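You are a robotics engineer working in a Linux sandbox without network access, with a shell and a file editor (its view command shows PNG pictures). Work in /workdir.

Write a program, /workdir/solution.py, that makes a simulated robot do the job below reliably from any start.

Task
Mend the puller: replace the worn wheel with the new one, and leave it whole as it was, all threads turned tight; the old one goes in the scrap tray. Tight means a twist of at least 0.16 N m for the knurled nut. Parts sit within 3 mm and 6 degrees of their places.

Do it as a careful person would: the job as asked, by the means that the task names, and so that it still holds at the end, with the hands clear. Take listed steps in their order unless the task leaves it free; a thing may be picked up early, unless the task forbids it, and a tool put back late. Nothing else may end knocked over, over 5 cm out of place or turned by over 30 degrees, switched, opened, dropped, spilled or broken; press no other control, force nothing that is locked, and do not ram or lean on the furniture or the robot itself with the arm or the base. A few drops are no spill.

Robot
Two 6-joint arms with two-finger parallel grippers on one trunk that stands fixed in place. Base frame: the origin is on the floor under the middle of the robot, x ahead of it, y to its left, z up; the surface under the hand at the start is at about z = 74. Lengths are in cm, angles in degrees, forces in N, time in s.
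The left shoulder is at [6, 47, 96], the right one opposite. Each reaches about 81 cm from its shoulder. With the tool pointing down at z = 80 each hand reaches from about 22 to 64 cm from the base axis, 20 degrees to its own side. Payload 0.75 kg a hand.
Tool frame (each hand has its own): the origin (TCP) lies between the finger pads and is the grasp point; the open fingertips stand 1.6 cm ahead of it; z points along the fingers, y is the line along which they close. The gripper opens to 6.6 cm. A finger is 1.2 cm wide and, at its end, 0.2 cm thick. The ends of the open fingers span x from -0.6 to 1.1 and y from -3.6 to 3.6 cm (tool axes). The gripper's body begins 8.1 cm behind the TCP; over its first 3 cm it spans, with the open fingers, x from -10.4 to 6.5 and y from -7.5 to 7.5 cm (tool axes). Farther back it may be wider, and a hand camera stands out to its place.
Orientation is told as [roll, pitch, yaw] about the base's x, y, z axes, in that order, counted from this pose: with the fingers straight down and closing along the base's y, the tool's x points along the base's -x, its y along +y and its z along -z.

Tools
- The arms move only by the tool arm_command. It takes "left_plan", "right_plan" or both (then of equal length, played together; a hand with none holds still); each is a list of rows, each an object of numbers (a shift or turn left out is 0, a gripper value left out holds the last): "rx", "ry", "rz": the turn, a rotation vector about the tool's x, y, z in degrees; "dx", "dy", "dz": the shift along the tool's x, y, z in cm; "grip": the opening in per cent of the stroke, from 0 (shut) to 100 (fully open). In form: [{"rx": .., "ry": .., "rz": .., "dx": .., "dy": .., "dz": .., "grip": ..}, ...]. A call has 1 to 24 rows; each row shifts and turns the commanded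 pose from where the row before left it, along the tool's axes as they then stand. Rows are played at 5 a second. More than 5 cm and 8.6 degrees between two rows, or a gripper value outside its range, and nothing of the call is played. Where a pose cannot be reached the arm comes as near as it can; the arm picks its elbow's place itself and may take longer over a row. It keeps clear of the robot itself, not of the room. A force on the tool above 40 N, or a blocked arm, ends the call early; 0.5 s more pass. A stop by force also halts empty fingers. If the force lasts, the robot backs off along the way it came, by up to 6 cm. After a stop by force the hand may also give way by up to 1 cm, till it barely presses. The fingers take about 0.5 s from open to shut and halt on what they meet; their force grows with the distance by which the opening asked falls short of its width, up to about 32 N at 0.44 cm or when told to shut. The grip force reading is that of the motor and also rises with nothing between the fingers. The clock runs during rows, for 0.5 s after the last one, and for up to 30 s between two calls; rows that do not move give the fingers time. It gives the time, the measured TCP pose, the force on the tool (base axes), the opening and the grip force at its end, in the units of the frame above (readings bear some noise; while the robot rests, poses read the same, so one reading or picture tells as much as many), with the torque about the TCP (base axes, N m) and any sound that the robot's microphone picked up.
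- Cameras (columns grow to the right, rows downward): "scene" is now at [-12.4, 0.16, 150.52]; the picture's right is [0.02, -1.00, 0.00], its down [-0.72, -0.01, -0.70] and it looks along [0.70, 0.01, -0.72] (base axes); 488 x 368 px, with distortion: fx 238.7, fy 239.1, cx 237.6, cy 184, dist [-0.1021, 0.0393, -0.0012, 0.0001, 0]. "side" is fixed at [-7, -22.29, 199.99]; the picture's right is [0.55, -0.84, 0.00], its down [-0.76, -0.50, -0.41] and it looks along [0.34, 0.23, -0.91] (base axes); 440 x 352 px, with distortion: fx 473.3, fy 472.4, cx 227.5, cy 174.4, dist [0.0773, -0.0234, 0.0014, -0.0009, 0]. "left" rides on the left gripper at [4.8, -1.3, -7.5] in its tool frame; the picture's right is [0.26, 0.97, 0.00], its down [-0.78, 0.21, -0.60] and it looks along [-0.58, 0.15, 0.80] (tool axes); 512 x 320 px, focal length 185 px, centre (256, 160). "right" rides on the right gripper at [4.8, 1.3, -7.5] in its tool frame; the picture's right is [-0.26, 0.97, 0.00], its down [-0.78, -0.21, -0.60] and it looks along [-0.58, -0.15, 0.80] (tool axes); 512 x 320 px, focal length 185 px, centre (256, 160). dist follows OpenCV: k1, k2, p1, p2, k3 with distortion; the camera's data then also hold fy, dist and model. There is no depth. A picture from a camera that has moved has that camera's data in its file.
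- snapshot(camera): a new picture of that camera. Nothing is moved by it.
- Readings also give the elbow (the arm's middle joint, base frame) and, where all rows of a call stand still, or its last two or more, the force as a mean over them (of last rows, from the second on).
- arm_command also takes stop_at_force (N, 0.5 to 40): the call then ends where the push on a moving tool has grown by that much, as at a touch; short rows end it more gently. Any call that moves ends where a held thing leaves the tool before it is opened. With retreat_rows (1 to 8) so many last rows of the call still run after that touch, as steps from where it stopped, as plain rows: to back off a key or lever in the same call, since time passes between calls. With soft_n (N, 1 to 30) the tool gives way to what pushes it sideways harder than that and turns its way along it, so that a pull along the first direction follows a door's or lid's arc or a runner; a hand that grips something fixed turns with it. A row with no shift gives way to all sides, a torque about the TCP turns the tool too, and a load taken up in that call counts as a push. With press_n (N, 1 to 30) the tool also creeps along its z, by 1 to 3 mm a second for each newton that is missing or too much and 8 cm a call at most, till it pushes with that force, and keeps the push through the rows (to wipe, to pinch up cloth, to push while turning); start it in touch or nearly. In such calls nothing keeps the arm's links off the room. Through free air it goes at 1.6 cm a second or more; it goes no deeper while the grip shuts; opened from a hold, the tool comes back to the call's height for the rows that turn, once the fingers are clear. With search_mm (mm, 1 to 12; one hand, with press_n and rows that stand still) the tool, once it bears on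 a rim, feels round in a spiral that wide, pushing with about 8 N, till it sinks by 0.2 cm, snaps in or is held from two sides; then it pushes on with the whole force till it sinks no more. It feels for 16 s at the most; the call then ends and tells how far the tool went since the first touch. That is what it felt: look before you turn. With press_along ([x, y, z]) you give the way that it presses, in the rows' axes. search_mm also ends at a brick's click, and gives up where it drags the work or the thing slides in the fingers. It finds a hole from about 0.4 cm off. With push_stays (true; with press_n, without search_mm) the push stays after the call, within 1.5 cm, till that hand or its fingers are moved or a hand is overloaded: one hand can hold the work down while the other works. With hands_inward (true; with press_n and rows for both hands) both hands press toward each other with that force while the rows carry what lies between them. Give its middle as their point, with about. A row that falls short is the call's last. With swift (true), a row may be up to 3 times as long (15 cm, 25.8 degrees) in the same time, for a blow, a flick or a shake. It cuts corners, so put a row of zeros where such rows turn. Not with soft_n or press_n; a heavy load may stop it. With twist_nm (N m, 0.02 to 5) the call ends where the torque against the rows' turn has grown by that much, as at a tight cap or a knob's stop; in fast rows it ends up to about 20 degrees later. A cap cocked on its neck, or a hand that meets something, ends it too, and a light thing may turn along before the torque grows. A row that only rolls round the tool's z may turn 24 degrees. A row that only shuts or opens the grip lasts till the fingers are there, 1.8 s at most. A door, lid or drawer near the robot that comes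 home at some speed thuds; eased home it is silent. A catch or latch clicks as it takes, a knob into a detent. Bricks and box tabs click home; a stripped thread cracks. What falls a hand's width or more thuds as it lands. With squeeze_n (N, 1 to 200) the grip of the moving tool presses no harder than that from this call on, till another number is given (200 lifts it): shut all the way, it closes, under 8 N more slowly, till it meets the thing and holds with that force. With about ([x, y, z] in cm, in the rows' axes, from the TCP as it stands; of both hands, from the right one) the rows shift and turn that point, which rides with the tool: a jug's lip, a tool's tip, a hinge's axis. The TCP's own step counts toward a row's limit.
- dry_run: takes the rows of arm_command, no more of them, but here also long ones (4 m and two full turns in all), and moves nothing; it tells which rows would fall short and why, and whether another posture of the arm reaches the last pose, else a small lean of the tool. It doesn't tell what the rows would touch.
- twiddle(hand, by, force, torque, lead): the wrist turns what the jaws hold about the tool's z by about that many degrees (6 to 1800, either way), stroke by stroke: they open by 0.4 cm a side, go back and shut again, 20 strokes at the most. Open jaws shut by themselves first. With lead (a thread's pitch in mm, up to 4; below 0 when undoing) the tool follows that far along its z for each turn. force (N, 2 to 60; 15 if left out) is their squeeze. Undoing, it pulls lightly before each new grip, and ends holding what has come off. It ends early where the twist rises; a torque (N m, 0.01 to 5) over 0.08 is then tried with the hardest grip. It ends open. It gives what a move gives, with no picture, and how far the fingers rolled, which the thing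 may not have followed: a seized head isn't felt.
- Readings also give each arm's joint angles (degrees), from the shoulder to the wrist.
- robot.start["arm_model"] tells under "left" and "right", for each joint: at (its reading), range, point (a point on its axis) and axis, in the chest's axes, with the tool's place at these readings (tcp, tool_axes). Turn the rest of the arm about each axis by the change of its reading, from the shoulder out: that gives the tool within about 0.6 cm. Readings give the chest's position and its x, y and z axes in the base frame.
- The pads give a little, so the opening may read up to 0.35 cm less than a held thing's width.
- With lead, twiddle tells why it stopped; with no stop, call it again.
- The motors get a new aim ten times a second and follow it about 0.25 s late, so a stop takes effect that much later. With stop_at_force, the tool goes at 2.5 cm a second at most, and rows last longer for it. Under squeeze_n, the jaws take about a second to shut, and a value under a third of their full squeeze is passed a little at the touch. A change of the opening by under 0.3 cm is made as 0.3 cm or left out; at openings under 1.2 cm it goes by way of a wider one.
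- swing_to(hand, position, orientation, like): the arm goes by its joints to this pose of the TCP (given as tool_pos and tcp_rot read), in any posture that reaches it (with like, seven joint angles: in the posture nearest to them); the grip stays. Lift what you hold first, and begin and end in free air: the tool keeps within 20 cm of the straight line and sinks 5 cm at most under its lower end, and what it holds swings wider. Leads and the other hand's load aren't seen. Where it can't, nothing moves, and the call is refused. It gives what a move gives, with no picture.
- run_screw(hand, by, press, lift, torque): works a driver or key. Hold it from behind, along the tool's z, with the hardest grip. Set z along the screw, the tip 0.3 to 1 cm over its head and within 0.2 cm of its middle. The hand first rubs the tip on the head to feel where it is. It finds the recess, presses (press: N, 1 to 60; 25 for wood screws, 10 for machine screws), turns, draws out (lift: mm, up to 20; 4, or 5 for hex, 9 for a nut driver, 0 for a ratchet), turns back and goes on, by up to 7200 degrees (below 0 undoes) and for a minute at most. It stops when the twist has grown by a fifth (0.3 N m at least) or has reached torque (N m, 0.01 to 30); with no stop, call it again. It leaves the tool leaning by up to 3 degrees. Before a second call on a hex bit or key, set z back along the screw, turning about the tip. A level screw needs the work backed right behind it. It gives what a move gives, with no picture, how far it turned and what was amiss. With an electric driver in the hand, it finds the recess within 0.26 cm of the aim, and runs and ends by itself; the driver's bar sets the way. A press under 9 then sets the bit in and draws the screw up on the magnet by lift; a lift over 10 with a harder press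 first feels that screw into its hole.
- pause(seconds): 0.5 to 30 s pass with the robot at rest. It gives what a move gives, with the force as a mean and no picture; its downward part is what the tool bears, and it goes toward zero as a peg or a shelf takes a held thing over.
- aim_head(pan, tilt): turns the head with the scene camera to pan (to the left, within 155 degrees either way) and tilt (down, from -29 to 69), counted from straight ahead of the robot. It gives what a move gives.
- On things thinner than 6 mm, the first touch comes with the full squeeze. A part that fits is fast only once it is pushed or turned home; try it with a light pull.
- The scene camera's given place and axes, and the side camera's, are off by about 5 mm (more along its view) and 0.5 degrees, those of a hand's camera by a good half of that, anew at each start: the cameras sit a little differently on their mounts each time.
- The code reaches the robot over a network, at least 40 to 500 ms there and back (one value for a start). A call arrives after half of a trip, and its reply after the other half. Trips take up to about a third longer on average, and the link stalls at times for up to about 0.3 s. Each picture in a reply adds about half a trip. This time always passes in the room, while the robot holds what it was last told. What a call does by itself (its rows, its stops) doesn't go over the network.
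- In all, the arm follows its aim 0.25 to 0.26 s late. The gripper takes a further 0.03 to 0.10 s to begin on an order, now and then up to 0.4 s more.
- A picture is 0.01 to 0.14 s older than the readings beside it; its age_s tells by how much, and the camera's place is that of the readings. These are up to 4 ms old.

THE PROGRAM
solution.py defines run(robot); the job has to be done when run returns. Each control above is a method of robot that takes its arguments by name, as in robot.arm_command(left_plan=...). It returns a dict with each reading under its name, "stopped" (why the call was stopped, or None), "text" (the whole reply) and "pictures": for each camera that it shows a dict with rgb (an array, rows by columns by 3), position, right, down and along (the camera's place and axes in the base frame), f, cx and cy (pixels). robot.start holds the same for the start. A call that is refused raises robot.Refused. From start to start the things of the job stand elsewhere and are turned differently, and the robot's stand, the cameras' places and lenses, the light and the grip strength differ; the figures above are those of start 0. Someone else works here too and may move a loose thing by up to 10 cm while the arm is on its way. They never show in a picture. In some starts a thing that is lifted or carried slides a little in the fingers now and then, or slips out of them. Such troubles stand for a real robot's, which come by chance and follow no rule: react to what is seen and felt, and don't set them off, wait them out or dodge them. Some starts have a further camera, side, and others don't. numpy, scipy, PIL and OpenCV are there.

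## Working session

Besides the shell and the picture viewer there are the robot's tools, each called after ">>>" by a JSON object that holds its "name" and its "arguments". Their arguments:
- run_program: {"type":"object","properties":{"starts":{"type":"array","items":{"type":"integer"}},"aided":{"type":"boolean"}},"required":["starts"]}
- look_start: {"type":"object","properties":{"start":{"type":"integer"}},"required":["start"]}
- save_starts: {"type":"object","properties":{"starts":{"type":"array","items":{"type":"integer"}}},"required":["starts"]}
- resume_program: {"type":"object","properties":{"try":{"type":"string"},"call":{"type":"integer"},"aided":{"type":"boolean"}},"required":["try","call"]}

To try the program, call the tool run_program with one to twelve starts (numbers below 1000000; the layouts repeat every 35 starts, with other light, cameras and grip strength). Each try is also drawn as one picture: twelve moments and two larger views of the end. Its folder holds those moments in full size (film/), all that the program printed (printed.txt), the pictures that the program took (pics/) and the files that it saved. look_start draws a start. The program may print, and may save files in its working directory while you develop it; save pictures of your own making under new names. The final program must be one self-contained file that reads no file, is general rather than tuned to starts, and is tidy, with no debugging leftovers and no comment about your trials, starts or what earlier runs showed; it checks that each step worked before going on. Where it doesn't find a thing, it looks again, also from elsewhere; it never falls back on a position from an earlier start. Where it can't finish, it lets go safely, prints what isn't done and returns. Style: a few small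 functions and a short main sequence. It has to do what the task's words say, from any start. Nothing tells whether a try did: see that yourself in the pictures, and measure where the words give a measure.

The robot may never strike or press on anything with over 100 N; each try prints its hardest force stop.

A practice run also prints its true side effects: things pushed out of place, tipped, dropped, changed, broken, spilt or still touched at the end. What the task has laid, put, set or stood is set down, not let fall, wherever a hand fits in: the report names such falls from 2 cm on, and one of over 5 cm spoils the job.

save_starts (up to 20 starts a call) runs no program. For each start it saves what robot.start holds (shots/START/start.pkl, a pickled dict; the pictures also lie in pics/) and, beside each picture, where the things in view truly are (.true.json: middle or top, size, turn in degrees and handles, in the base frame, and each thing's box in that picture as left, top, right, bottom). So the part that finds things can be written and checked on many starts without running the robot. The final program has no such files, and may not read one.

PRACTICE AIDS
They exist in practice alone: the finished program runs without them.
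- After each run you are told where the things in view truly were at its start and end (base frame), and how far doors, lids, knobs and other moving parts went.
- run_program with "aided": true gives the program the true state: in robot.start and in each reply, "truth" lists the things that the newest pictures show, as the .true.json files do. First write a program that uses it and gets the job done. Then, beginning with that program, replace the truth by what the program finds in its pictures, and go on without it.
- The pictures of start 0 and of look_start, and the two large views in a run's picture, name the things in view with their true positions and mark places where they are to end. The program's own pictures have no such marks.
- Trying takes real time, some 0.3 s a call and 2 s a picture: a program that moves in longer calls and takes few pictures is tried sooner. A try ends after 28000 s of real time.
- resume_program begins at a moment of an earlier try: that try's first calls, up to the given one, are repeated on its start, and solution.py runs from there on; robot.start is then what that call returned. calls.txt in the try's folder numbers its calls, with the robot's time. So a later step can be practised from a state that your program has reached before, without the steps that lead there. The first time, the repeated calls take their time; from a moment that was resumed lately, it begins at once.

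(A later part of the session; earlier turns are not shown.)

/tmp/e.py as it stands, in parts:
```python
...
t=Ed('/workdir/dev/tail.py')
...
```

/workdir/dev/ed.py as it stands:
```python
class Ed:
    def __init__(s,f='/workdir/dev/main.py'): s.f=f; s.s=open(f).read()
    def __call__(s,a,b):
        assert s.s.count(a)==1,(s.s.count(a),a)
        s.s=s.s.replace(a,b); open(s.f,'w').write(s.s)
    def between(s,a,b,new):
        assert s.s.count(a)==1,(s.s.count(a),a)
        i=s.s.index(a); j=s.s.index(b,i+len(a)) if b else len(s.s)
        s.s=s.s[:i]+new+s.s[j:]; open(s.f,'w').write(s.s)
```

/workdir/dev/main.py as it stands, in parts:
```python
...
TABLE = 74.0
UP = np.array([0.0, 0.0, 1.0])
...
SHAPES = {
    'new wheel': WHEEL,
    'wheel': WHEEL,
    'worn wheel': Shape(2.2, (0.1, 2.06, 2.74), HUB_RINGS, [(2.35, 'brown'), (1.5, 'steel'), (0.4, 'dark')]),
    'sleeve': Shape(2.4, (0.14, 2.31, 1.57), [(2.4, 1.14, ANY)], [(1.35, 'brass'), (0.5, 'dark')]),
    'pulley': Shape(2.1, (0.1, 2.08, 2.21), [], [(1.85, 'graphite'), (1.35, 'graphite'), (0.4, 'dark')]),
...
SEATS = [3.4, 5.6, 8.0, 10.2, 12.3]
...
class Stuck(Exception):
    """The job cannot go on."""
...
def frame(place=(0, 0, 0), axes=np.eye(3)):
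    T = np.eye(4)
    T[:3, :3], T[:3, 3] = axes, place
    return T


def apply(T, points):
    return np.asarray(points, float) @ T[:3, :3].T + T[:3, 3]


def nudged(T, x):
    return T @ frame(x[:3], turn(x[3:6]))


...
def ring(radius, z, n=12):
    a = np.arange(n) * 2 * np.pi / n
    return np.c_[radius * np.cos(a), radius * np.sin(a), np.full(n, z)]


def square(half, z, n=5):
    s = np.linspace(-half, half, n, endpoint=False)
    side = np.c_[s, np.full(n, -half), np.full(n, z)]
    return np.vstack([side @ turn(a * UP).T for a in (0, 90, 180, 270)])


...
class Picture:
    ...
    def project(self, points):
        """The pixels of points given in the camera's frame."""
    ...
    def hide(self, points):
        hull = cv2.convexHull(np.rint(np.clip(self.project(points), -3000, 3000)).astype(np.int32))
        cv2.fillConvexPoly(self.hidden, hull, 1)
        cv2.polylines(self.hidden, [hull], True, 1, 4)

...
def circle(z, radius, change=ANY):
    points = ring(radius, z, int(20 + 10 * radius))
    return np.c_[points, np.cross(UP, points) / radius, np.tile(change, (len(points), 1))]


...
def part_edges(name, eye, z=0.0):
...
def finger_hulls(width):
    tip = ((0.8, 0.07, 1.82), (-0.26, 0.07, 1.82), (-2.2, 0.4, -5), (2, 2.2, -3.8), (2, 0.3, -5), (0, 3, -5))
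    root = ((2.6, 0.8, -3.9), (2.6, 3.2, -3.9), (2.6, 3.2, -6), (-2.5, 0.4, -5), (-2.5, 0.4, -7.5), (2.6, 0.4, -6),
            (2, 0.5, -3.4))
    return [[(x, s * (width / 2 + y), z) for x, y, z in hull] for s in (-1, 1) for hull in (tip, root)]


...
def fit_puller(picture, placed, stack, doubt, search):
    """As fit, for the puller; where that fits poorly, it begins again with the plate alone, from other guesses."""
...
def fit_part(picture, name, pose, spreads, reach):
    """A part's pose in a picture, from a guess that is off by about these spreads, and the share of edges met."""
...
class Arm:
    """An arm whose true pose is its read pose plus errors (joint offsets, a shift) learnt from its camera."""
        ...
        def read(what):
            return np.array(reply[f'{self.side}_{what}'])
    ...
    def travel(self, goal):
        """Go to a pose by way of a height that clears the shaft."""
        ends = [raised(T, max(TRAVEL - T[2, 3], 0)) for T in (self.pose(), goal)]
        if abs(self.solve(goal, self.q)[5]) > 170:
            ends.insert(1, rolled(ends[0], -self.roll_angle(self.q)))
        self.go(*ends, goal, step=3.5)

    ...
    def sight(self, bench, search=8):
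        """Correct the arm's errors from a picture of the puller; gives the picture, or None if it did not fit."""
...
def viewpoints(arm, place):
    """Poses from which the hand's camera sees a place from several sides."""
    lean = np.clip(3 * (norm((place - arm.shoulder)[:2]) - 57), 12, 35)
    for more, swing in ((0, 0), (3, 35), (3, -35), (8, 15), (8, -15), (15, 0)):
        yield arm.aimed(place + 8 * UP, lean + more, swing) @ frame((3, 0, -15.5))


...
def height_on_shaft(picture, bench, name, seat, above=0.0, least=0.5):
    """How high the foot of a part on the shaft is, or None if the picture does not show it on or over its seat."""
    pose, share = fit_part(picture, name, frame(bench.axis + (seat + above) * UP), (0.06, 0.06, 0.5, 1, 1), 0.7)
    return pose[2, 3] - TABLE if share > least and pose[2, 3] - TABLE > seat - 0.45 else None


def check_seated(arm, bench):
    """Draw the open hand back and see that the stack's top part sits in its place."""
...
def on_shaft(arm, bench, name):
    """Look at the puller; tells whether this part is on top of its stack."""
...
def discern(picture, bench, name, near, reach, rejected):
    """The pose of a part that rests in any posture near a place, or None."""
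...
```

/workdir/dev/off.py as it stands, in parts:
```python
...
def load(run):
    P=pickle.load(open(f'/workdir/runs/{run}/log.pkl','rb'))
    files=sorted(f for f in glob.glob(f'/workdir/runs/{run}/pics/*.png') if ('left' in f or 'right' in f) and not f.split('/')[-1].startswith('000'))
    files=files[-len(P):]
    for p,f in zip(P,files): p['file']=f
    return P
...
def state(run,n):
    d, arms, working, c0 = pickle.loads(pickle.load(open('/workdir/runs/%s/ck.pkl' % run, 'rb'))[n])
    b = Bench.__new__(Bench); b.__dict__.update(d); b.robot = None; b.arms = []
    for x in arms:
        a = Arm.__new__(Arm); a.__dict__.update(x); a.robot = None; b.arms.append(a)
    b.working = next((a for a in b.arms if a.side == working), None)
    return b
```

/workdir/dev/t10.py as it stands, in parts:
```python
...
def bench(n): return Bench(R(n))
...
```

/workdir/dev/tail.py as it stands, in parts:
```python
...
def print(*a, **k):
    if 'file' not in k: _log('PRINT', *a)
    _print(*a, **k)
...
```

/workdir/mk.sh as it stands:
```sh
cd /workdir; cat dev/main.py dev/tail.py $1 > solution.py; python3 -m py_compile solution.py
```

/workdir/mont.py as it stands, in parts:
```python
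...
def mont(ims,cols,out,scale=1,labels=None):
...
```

```bash
cd /workdir && cat dev/off.py; cat > dev/t71.py <<'E'
from off import *
import json
from PIL import Image
def P(n):
    d=json.load(open('/workdir/runs/050_start110/pics/%s.json'%n)); d['rgb']=np.array(Image.open('/workdir/runs/050_start110/pics/%s.png'%n).convert('RGB')); return Picture(d)
b=state('051_start110',200)
print(b.puller, b.arms[1].error, b.arms[1].mount)
ims=[]
for n in ['244_right','248_right','250_right']:
    p=P(n); base=p.pose.copy()
    for h in finger_hulls(6.59): p.hide(apply(inv(b.arms[1].mount),h))
    doubt=np.diag(np.square([1.5,1.5,1.5,3,3,3]))
    x,_,sh=fit_puller(p,lambda x: inv(nudged(base,x))@b.puller,{'new wheel':3.4,'sleeve':5.6},doubt,33)
    p.pose=nudged(base,x)
    pose,share=fit_part(p,'sleeve',frame(b.axis+5.6*UP),(0.06,0.06,0.5,1,1),0.7)
    pose2,share2=fit_part(p,'sleeve',frame(b.axis+5.6*UP),(0.06,0.06,0.5,1,1),0)
    print(n,'puller',sh,x,'sleeve',pose[:3,3]-b.axis,share,'no search',pose2[:3,3]-b.axis,share2)
    im=cv2.resize(p.rgb[...,::-1].astype(np.uint8),None,fx=6,fy=6,interpolation=cv2.INTER_CUBIC)
    T=inv(p.pose)@pose
    uv=p.project(apply(T,part_edges('sleeve',inv(T)[:3,3])[:,:3]))
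    for u,v in (uv+.5)*6: cv2.circle(im,(int(u),int(v)),1,(0,255,0),-1)
    c=((uv.mean(0))*6).astype(int); ims.append(im[max(c[1]-280,0):c[1]+280,c[0]-230:c[0]+230])
sys.path.insert(0,'/workdir'); from mont import mont
mont(ims,3,'/workdir/v/a.png')
E
cd dev && python3 t71.py
```

```text
import sys, pickle, glob, json, numpy as np, cv2
sys.path.insert(0,'/workdir'); sys.path.insert(0,'/workdir/dev')
from PIL import Image
import main as M
from main import *
np.set_printoptions(precision=2, suppress=True, linewidth=200)
def load(run):
    P=pickle.load(open(f'/workdir/runs/{run}/log.pkl','rb'))
    files=sorted(f for f in glob.glob(f'/workdir/runs/{run}/pics/*.png') if ('left' in f or 'right' in f) and not f.split('/')[-1].startswith('000'))
    files=files[-len(P):]
    for p,f in zip(P,files): p['file']=f
    return P
def pic(p):
    d=dict(p['data']); d['rgb']=np.array(Image.open(p['file']).convert('RGB')); q=Picture(d); q.pose=p['pose']@p['mount']; return q
def draw(q,items,s=2):
    im=cv2.resize(q.rgb.astype(np.uint8),None,fx=s,fy=s,interpolation=cv2.INTER_CUBIC)
    for T,model,col in items:
        C=inv(q.pose)@T; e=model(inv(C)[:3,3]); uv=q.project(apply(C,e[:,:3]))
        for u in uv: cv2.circle(im,tuple(int(x) for x in np.clip((u+0.5)*s,-9999,9999)),1,col,-1)
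    return im
def save(ims,cols=2,f='/workdir/v/a.png'):
    while len(ims)%cols: ims.append(ims[0]*0)
    Image.fromarray(np.vstack([np.hstack(ims[i:i+cols]) for i in range(0,len(ims),cols)])).save(f)
def state(run,n):
    d, arms, working, c0 = pickle.loads(pickle.load(open('/workdir/runs/%s/ck.pkl' % run, 'rb'))[n])
    b = Bench.__new__(Bench); b.__dict__.update(d); b.robot = None; b.arms = []
    for x in arms:
        a = Arm.__new__(Arm); a.__dict__.update(x); a.robot = None; b.arms.append(a)
    b.working = next((a for a in b.arms if a.side == working), None)
    return b
[[ 1.   -0.01 -0.   43.18]
 [ 0.01  1.   -0.    6.42]
 [ 0.    0.    1.   74.  ]
 [ 0.    0.    0.    1.  ]] [ 0.36  0.18  0.56 -0.09  0.27 -4.04  0.3   0.93  0.58] [[-0.26 -0.77 -0.58  4.89]
 [ 0.97 -0.21 -0.15  1.26]
 [-0.   -0.6   0.8  -7.31]
 [ 0.    0.    0.    1.  ]]
244_right puller 0.8130081300813008 [ 0.34  0.22  0.56  1.35  2.38 -3.23] sleeve [-0.01  0.01  5.61] 0.7978723404255319 no search [-0.01  0.01  5.61] 0.8085106382978723
248_right puller 0.8831521739130435 [ 0.5   0.14  0.67  1.06  2.15 -3.41] sleeve [-0.02  0.01  4.86] 0.5531914893617021 no search [-0.01  0.01  5.67] 0.6702127659574468
250_right puller 0.8693333333333333 [ 0.58  0.42  0.53  1.09  1.97 -3.53] sleeve [-0.02  0.    4.88] 0.6421052631578947 no search [-0.    0.01  5.65] 0.6
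```

View /workdir/v/a.png

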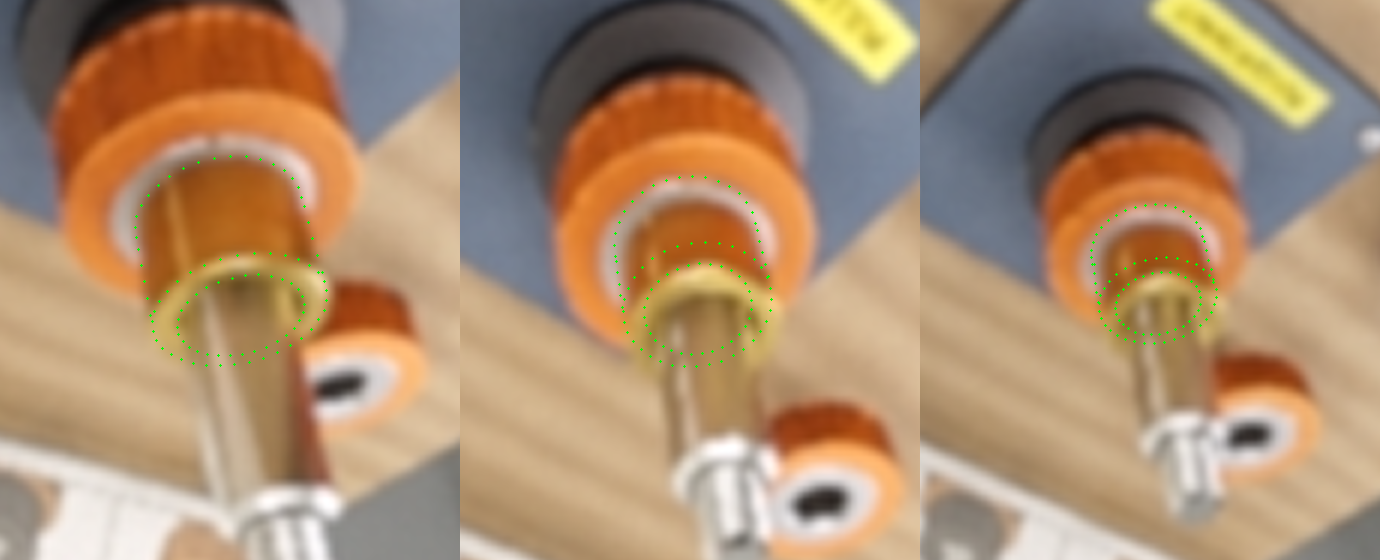

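```bash
cd /workdir/dev && cat > t72.py <<'E'
from off import *
import re,os
from multiprocessing import Pool
NEXT={0:'new wheel',1:'sleeve',2:'wheel',3:'pulley',4:'nut'}
def one(d):
    run=os.path.basename(d); out=[]
    try:
        P=load(run); CK=pickle.load(open(d+'/ck.pkl','rb')); L=open(d+'/log.txt').read()
    except Exception: return out
    if 'resume' in run or not P or P[0]['n']>20: return out
    for m in re.finditer(r'(?m)^ *(\d+) +\d+ +fit9 share (\S+)',L):
        n=int(m.group(1))
        if float(m.group(2))<0.64 or n not in CK: continue
        p=[p for p in P if p['n']==n]
        if not p or p[0]['held']: continue
        p=p[0]
        dd,arms,w,_=pickle.loads(CK[n]); a=Arm.__new__(Arm); a.__dict__.update({k:v for k,v in arms[w=='right'].items() if k!='shoulder'})
        if len(a.error)!=9: continue
        pose=a.pose()@a.mount
        dist=norm(pose[:3,3]-dd['axis']-8*UP)
        if dist<14: continue
        out.append(dict(run=run,n=n,file=p['file'],data=p['data'],pose=pose,mount=a.mount,width=p['width'],stack=p['stack'],axis=dd['axis'],puller=dd['puller'],dist=dist,truth=p['truth']))
    return out
if __name__=='__main__':
    D=sum(Pool(2).map(one,sorted(glob.glob('/workdir/runs/0[3-9]*_*'))),[])
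    pickle.dump(D,open('t72.pkl','wb'))
    import collections
    print(len(D),sorted(collections.Counter((len(x['stack']),int(x['dist']//4*4)) for x in D).items()))
E
time python3 t72.py
```

```text
976 [((0, 20), 4), ((0, 24), 11), ((1, 16), 13), ((1, 20), 138), ((1, 24), 47), ((2, 16), 104), ((2, 20), 8), ((2, 24), 17), ((3, 16), 109), ((3, 20), 7), ((3, 24), 8), ((4, 12), 55), ((4, 16), 109), ((4, 24), 9), ((5, 16), 175), ((5, 20), 63), ((5, 24), 99)]
real	0m1.566s
user	0m1.494s
sys	0m0.340s
```

```bash
cd /workdir/dev && cat > t73.py <<'E'
from off import *
from multiprocessing import Pool
D=pickle.load(open('t72.pkl','rb'))
NEXT={0:'new wheel',1:'sleeve',2:'wheel',3:'pulley',4:'nut'}
def picture(x):
    d=dict(x['data']); d['rgb']=np.array(Image.open(x['file']).convert('RGB')); q=Picture(d); q.pose=x['pose']
    for h in finger_hulls(x['width']): q.hide(apply(inv(x['mount']),h))
    return q
def one(i):
    x=D[i]; q=picture(x); k=len(x['stack']); out=[]
    for pos,name,level in ([(1,x['stack'][-1],k-1)] if k else [])+([(0,NEXT[k],k)] if k<5 else []):
        seat=SEATS[level]; r=[]
        for above,reach in ((0,0.7),(0,0),(0.5,0),(1,0)):
            pose,share=fit_part(q,name,frame(x['axis']+(seat+above)*UP),(0.06,0.06,0.5,1,1),reach)
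            r.append((pose[2,3]-TABLE-seat,share))
        pose,share=fit_part(q,name,frame(x['axis']+seat*UP),(0.06,0.06,0.1,1,1),0); r.append((pose[2,3]-TABLE-seat,share))
        rad,col=SHAPES[name].face[0]
        c=q.share(col,x['axis']+ring(rad,seat+SHAPES[name].height,24))
        out.append(dict(i=i,pos=pos,name=name.split()[-1],r=np.array(r),c=c,dist=x['dist']))
    return out
if __name__=='__main__':
    R=sum(Pool(2).map(one,range(len(D))),[])
    pickle.dump(R,open('t73.pkl','wb'))
E
time python3 t73.py; cat > t74.py <<'E'
from off import *
R=pickle.load(open('t73.pkl','rb')); D=pickle.load(open('t72.pkl','rb'))
def sc(r,idx): 
    r=r[idx]; ok=r[:,0]>-0.45
    return r[ok,1].max() if ok.any() else 0
for name in ('sleeve','wheel','pulley','nut'):
  for far in (0,1):
    for pos in (1,0):
        S=[x for x in R if x['name']==name and x['pos']==pos and (x['dist']>23.5)==far]
        if not S: continue
        pc=[0,2,10,50] if pos else [50,90,98,100]
        print(name,'far' if far else 'near','POS' if pos else 'neg',len(S),*['%s %s'%(t,np.percentile([sc(x['r'],idx) for x in S],pc)) for t,idx in (('A',[0]),('A+0',[0,1]),('all',[0,1,2,3]),('tight',[4]))],'col',np.percentile([x['c'] for x in S],pc))
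E
python3 t74.py
```

```text
sleeve near POS 110 A [0.   0.59 0.78 0.81] A+0 [0.73 0.75 0.78 0.82] all [0.73 0.76 0.78 0.82] tight [0.73 0.74 0.78 0.81] col [0.41 0.53 0.63 0.75]
sleeve near neg 122 A [0.   0.   0.4  0.41] A+0 [0.33 0.4  0.48 0.55] all [0.35 0.44 0.55 0.63] tight [0.28 0.38 0.45 0.46] col [0.1  0.18 0.22 0.25]
sleeve far POS 19 A [0.39 0.54 0.82 0.84] A+0 [0.39 0.54 0.82 0.84] all [0.4  0.55 0.82 0.85] tight [0.36 0.52 0.82 0.84] col [0.07 0.2  0.5  0.71]
sleeve far neg 76 A [0.   0.   0.   0.84] A+0 [0.4  0.47 0.54 0.84] all [0.45 0.53 0.59 0.84] tight [0.34 0.45 0.5  0.84] col [0.07 0.14 0.18 0.75]
wheel near POS 233 A [0.8  0.81 0.85 0.88] A+0 [0.8  0.81 0.85 0.88] all [0.8  0.81 0.85 0.88] tight [0.79 0.81 0.85 0.88] col [0.75 0.78 0.78 0.82]
wheel near neg 110 A [0.26 0.38 0.43 0.45] A+0 [0.32 0.4  0.43 0.47] all [0.34 0.4  0.43 0.47] tight [0.32 0.39 0.42 0.47] col [0.07 0.18 0.25 0.29]
wheel far POS 89 A [0.47 0.77 0.83 0.86] A+0 [0.57 0.77 0.83 0.86] all [0.62 0.77 0.83 0.86] tight [0.61 0.77 0.83 0.86] col [0.48 0.73 0.78 0.82]
wheel far neg 34 A [0.32 0.43 0.61 0.88] A+0 [0.36 0.44 0.61 0.88] all [0.36 0.45 0.61 0.88] tight [0.35 0.43 0.6  0.87] col [0.07 0.14 0.4  0.82]
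pulley near POS 164 A [0.82 0.82 0.86 0.92] A+0 [0.82 0.82 0.86 0.92] all [0.82 0.82 0.87 0.92] tight [0.8  0.82 0.86 0.92] col [0.75 0.78 0.82 0.82]
pulley near neg 111 A [0.   0.   0.37 0.56] A+0 [0.28 0.38 0.43 0.56] all [0.34 0.43 0.5  0.57] tight [0.22 0.35 0.4  0.41] col [0.07 0.1  0.14 0.14]
pulley far POS 9 A [0.  0.  0.  0.5] A+0 [0.62 0.63 0.67 0.75] all [0.63 0.64 0.67 0.75] tight [0.64 0.65 0.68 0.75] col [0.41 0.41 0.44 0.52]
pulley far neg 13 A [0.   0.19 0.73 0.89] A+0 [0.3  0.38 0.77 0.89] all [0.38 0.48 0.79 0.89] tight [0.23 0.35 0.77 0.89] col [0.07 0.1  0.65 0.82]
nut near POS 187 A [0.79 0.84 0.91 0.96] A+0 [0.79 0.84 0.91 0.96] all [0.79 0.84 0.91 0.96] tight [0.45 0.82 0.9  0.96] col [0.94 0.94 0.94 0.94]
nut near neg 164 A [0.   0.42 0.49 0.57] A+0 [0.37 0.46 0.51 0.57] all [0.38 0.48 0.52 0.57] tight [0.35 0.44 0.51 0.55] col [0.18 0.52 0.6  0.75]
nut far POS 150 A [0.76 0.82 0.88 0.95] A+0 [0.76 0.82 0.88 0.95] all [0.76 0.82 0.88 0.95] tight [0.75 0.83 0.88 0.95] col [0.94 0.94 0.94 0.94]
nut far neg 9 A [0.92 0.95 0.98 0.99] A+0 [0.92 0.95 0.98 0.99] all [0.93 0.96 0.98 0.99] tight [0.41 0.89 0.97 0.99] col [0.63 0.94 0.94 0.94]
real	0m49.260s
user	1m31.978s
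sys	0m3.666s
```

```bash
cd /workdir/dev && cat > t74.py <<'E'
from off import *
R=pickle.load(open('t73.pkl','rb')); D=pickle.load(open('t72.pkl','rb'))
def sc(r,idx): 
    r=r[idx]; ok=r[:,0]>-0.45
    return r[ok,1].max() if ok.any() else 0
def there(x,name):
    T=[t for t in x['truth'] or [] if 'centre' in t and any(w in t['name'] for w in ('wheel','nut','pulley','sleeve'))]
    return [(t['name'].split()[-1],t['centre'][2]) for t in T if norm(np.array(t['centre'][:2])-x['axis'][:2])<3]
for x in R:
    s=sc(x['r'],[0,1]); d=D[x['i']]
    if (x['pos'] and (s<0.72 or x['c']<0.42)) or (not x['pos'] and s>0.53):
        print(x['name'],'POS' if x['pos'] else 'neg',d['run'],d['n'],'%.0f'%x['dist'],x['r'].ravel(),'col %.2f'%x['c'],max(there(d,0),key=lambda t:t[1],default=None))
E
python3 t74.py; cat >> t71.py <<'E'
    
E
sed -i "s/    im=cv2.resize(p.rgb/    print('colour',p.share('brass',b.axis+ring(1.35,8.0,24)),'tight',fit_part(p,'sleeve',frame(b.axis+5.6*UP),(0.06,0.06,0.1,1,1),0)[1])\n    im=cv2.resize(p.rgb/" t71.py; python3 t71.py | tail -6
```

```text
sleeve POS 030_start39 103 25 [ 0.74  0.39 -0.25  0.39  0.79  0.4   0.84  0.4  -0.07  0.36] col 0.07 ('wheel', 83.1)
wheel neg 030_start39 103 25 [-0.06  0.88 -0.06  0.87 -0.04  0.87 -0.02  0.87 -0.03  0.87] col 0.82 ('wheel', 83.1)
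wheel POS 032_start47 117 24 [-0.03  0.7  -0.04  0.7   0.01  0.7   1.3   0.45 -0.01  0.69] col 0.67 ('sleeve', 80.8)
sleeve neg 032_start47 117 24 [-0.04  0.84 -0.04  0.84 -0.01  0.84  0.91  0.57 -0.02  0.84] col 0.75 ('sleeve', 80.8)
pulley POS 032_start49 67 24 [-1.15  0.51  0.04  0.62  0.06  0.62  0.08  0.63  0.02  0.64] col 0.52 ('nut', 88.4)
nut neg 032_start49 67 24 [ 1.09  0.93 -0.24  0.47  1.1   0.93  1.12  0.92 -0.09  0.47] col 0.63 ('nut', 88.4)
pulley POS 032_start49 82 26 [-1.2   0.55  0.01  0.71  0.03  0.71  0.07  0.73  0.    0.71] col 0.56 ('nut', 88.4)
nut neg 032_start49 82 26 [ 1.11  0.93 -0.26  0.41  1.13  0.93  1.14  0.93 -0.11  0.4 ] col 0.60 ('nut', 88.4)
pulley POS 032_start49 101 26 [-1.24  0.56  0.    0.68  0.04  0.68  0.07  0.68  0.    0.68] col 0.56 ('nut', 88.4)
nut neg 032_start49 101 26 [ 1.12  0.94 -0.22  0.46  1.14  0.94  1.15  0.94 -0.11  0.41] col 0.67 ('nut', 88.4)
pulley POS 032_start49 118 26 [-1.21  0.52  0.03  0.7   0.06  0.7   0.08  0.7   0.01  0.68] col 0.52 ('nut', 88.4)
nut neg 032_start49 118 26 [ 1.1   0.92 -0.19  0.42  1.11  0.93  1.13  0.95 -0.09  0.41] col 0.56 ('nut', 88.4)
wheel POS 032_start49 153 25 [ 1.28  0.47 -0.11  0.57 -0.02  0.62  1.35  0.46 -0.02  0.61] col 0.48 ('pulley', 85.2)
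pulley neg 032_start49 153 25 [-0.    0.89 -0.    0.89  0.01  0.89  0.03  0.88 -0.    0.89] col 0.82 ('pulley', 85.2)
sleeve neg 045_start77 129 23 [-0.87  0.38  0.7   0.53  0.75  0.53  0.78  0.53  0.04  0.45] col 0.07 ('wheel', 78.5)
sleeve POS 045_start80 109 19 [0.01 0.81 0.01 0.81 0.03 0.82 0.65 0.44 0.01 0.81] col 0.41 ('sleeve', 80.8)
pulley POS 046_start102 28 25 [1.29 0.5  0.03 0.81 0.06 0.81 0.92 0.47 0.01 0.81] col 0.41 ('nut', 87.5)
nut neg 046_start102 28 25 [0.23 0.9  0.23 0.9  0.25 0.91 1.43 0.53 0.13 0.87] col 0.94 ('nut', 87.5)
nut neg 046_start137 28 25 [0.07 0.99 0.07 0.99 0.08 0.99 1.28 0.51 0.04 0.99] col 0.94 ('nut', 87.3)
nut neg 046_start137 265 18 [0.28 0.48 0.   0.56 0.29 0.54 1.08 0.44 0.   0.55] col 0.56 ('pulley', 85.3)
sleeve neg 046_start242 128 24 [-0.86  0.52  0.81  0.57  0.87  0.57  0.91  0.56 -0.01  0.52] col 0.10 ('wheel', 78.5)
pulley neg 046_start242 222 18 [0.34 0.56 0.3  0.51 0.32 0.56 1.15 0.47 0.19 0.37] col 0.03 ('wheel', 83.1)
nut neg 046_start242 243 17 [-0.18  0.57 -0.17  0.56  0.41  0.53  1.03  0.45 -0.13  0.52] col 0.56 ('pulley', 85.2)
nut neg 046_start67 56 25 [0.85 0.79 0.85 0.78 0.86 0.79 0.87 0.79 0.1  0.32] col 0.82 ('nut', 88.1)
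nut neg 047_start137 269 18 [ 0.29  0.5  -0.09  0.57  0.37  0.52  1.02  0.44 -0.06  0.52] col 0.56 ('pulley', 85.2)
sleeve neg 047_start277 133 23 [-0.94  0.43  0.91  0.55  0.93  0.54  0.97  0.52  0.01  0.31] col 0.03 ('wheel', 78.5)
244_right puller 0.8130081300813008 [ 0.34  0.22  0.56  1.35  2.38 -3.23] sleeve [-0.01  0.01  5.61] 0.7978723404255319 no search [-0.01  0.01  5.61] 0.8085106382978723
colour 0.7090909090909091 tight 0.8191489361702128
248_right puller 0.8831521739130435 [ 0.5   0.14  0.67  1.06  2.15 -3.41] sleeve [-0.02  0.01  4.86] 0.5531914893617021 no search [-0.01  0.01  5.67] 0.6702127659574468
colour 0.8227272727272726 tight 0.6702127659574468
250_right puller 0.8693333333333333 [ 0.58  0.42  0.53  1.09  1.97 -3.53] sleeve [-0.02  0.    4.88] 0.6421052631578947 no search [-0.    0.01  5.65] 0.6
colour 0.7848484848484848 tight 0.6105263157894737
```

```bash
cd /workdir/dev && python3 - <<'E'
from ed import Ed
e=Ed()
e.between("def height_on_shaft(","def check_seated(",'''def height_on_shaft(picture, bench, name, seat, above=0.0):
    """How high the foot of a part on the shaft is, or None if the picture does not show it on or over its seat.

    Fewer of its edges will do where its face shows a colour that the shaft does not have.
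    """
    guess, (radius, colour) = frame(bench.axis + (seat + above) * UP), SHAPES[name].face[0]
    fits = [fit_part(picture, name, guess, (0.06, 0.06, 0.5, 1, 1), reach) for reach in (0, 0.7)]
    for pose, share in sorted(fits, key=lambda found: -found[1]):
        coloured = colour != 'steel' and picture.share(colour, apply(pose, ring(radius, SHAPES[name].height, 24))) > 0.45
        if share > (0.5 if coloured else 0.64) and pose[2, 3] - TABLE > seat - 0.45:
            return pose[2, 3] - TABLE
    return None


''')
e.between("def on_shaft(","def discern(",'''def on_shaft(arm, bench, name):
    """Look at the puller from up to three sides; tells whether this part is on top of its stack."""
    seat, views = SEATS[len(bench.stack)], 0
    for pose in viewpoints(arm, bench.axis):
        arm.travel(pose)
        picture = arm.sight(bench, 14)
        views += bool(picture)
        height = picture and not arm.held and height_on_shaft(picture, bench, name, seat, 0.5 * (name == 'nut'))
        if height and name == 'nut':
            bench.nut_height = height
        if height or views == (1 if arm.held else 3):
            break
    if not views:
        raise Stuck('the puller does not look as it should')
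    return bool(height)


''')
E
awk 'length>120{print FILENAME": "FNR": "length}' main.py
cat > t75.py <<'E'
from off import *
from t73 import picture,D,NEXT
from multiprocessing import Pool
class B: pass
def one(i):
    x=D[i]; q=picture(x); k=len(x['stack']); out=[]; b=B(); b.axis=x['axis']
    for pos,name,level in ([(1,x['stack'][-1],k-1)] if k else [])+([(0,NEXT[k],k)] if k<5 else []):
        h=height_on_shaft(q,b,name,SEATS[level],0.5*(name=='nut' and not pos))
        out.append((i,pos,name,None if h is None else h-SEATS[level]))
    return out
if __name__=='__main__':
    R=sum(Pool(2).map(one,range(len(D))),[])
    print(len(R),np.percentile([h for i,p,n,h in R if p and h is not None],[0,1,50,99,100]))
    for i,pos,name,h in R:
        if pos!=(h is not None) or (pos and h>0.4):
            x=D[i]; T=[(t['centre'][2],t['name']) for t in x['truth'] or [] if 'centre' in t and norm(np.array(t['centre'][:2])-x['axis'][:2])<3]
            print('POS' if pos else 'neg',name,x['run'],x['n'],h and round(h,2),'truly on top:',max(T,default=None))
E
python3 t75.py; cat >> t71.py <<'E'
for n in ['244_right','248_right','250_right']:
    p=P(n); base=p.pose.copy()
    for h in finger_hulls(6.59): p.hide(apply(inv(b.arms[1].mount),h))
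    x,_,sh=fit_puller(p,lambda x: inv(nudged(base,x))@b.puller,{'new wheel':3.4},doubt,33); res=[]
    rng=np.random.default_rng(0)
    for k in range(12):
        p.pose=nudged(nudged(base,x),rng.normal(size=6)*[.04,.04,.08,.1,.1,.2]); res.append(height_on_shaft(p,b,'sleeve',5.6))
    print(n,[r and round(float(r),2) for r in res])
E
python3 t71.py | tail -3
```

```text
main.py: 847: 121
1600 [-0.13 -0.07  0.01  0.13  0.84]
POS sleeve 030_start39 103 None truly on top: (83.1, 'wheel')
neg wheel 030_start39 103 -0.06 truly on top: (83.1, 'wheel')
neg sleeve 032_start47 117 -0.04 truly on top: (80.8, 'spacer sleeve')
neg nut 032_start49 67 1.1 truly on top: (88.4, 'knurled nut')
neg nut 032_start49 82 1.13 truly on top: (88.4, 'knurled nut')
neg nut 032_start49 101 1.14 truly on top: (88.4, 'knurled nut')
neg nut 032_start49 118 1.11 truly on top: (88.4, 'knurled nut')
neg pulley 032_start49 153 -0.0 truly on top: (85.2, 'toothed pulley')
neg nut 046_start102 28 0.25 truly on top: (87.5, 'knurled nut')
neg nut 046_start137 28 0.08 truly on top: (87.3, 'knurled nut')
neg nut 046_start67 56 0.86 truly on top: (88.1, 'knurled nut')
POS nut 046_start67 58 0.84 truly on top: (88.1, 'knurled nut')
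POS nut 046_start67 60 0.84 truly on top: (88.1, 'knurled nut')
244_right [5.65, 5.73, 5.61, 5.62, 5.67, 5.6, 5.59, 5.73, 5.78, 5.62, 5.65, 5.83]
248_right [5.71, 5.81, 5.65, 5.67, 5.74, 5.65, 5.63, 5.82, 5.89, 5.67, 5.74, 5.96]
250_right [5.67, 5.82, 5.66, 5.63, 5.74, 5.62, 5.57, 5.78, 5.86, 5.61, 5.66, 5.18]
```

```bash
cd /workdir/dev && python3 - <<'E'
from ed import Ed
e=Ed()
e("""        coloured = colour != 'steel' and picture.share(colour, apply(pose, ring(radius, SHAPES[name].height, 24))) > 0.45
""","""        face = apply(pose, ring(radius, SHAPES[name].height, 24))
        coloured = colour != 'steel' and picture.share(colour, face) > 0.45
""")
E
cp main.py main_v48.py; cd ..; sh mk.sh
```

```text
(no output)
```

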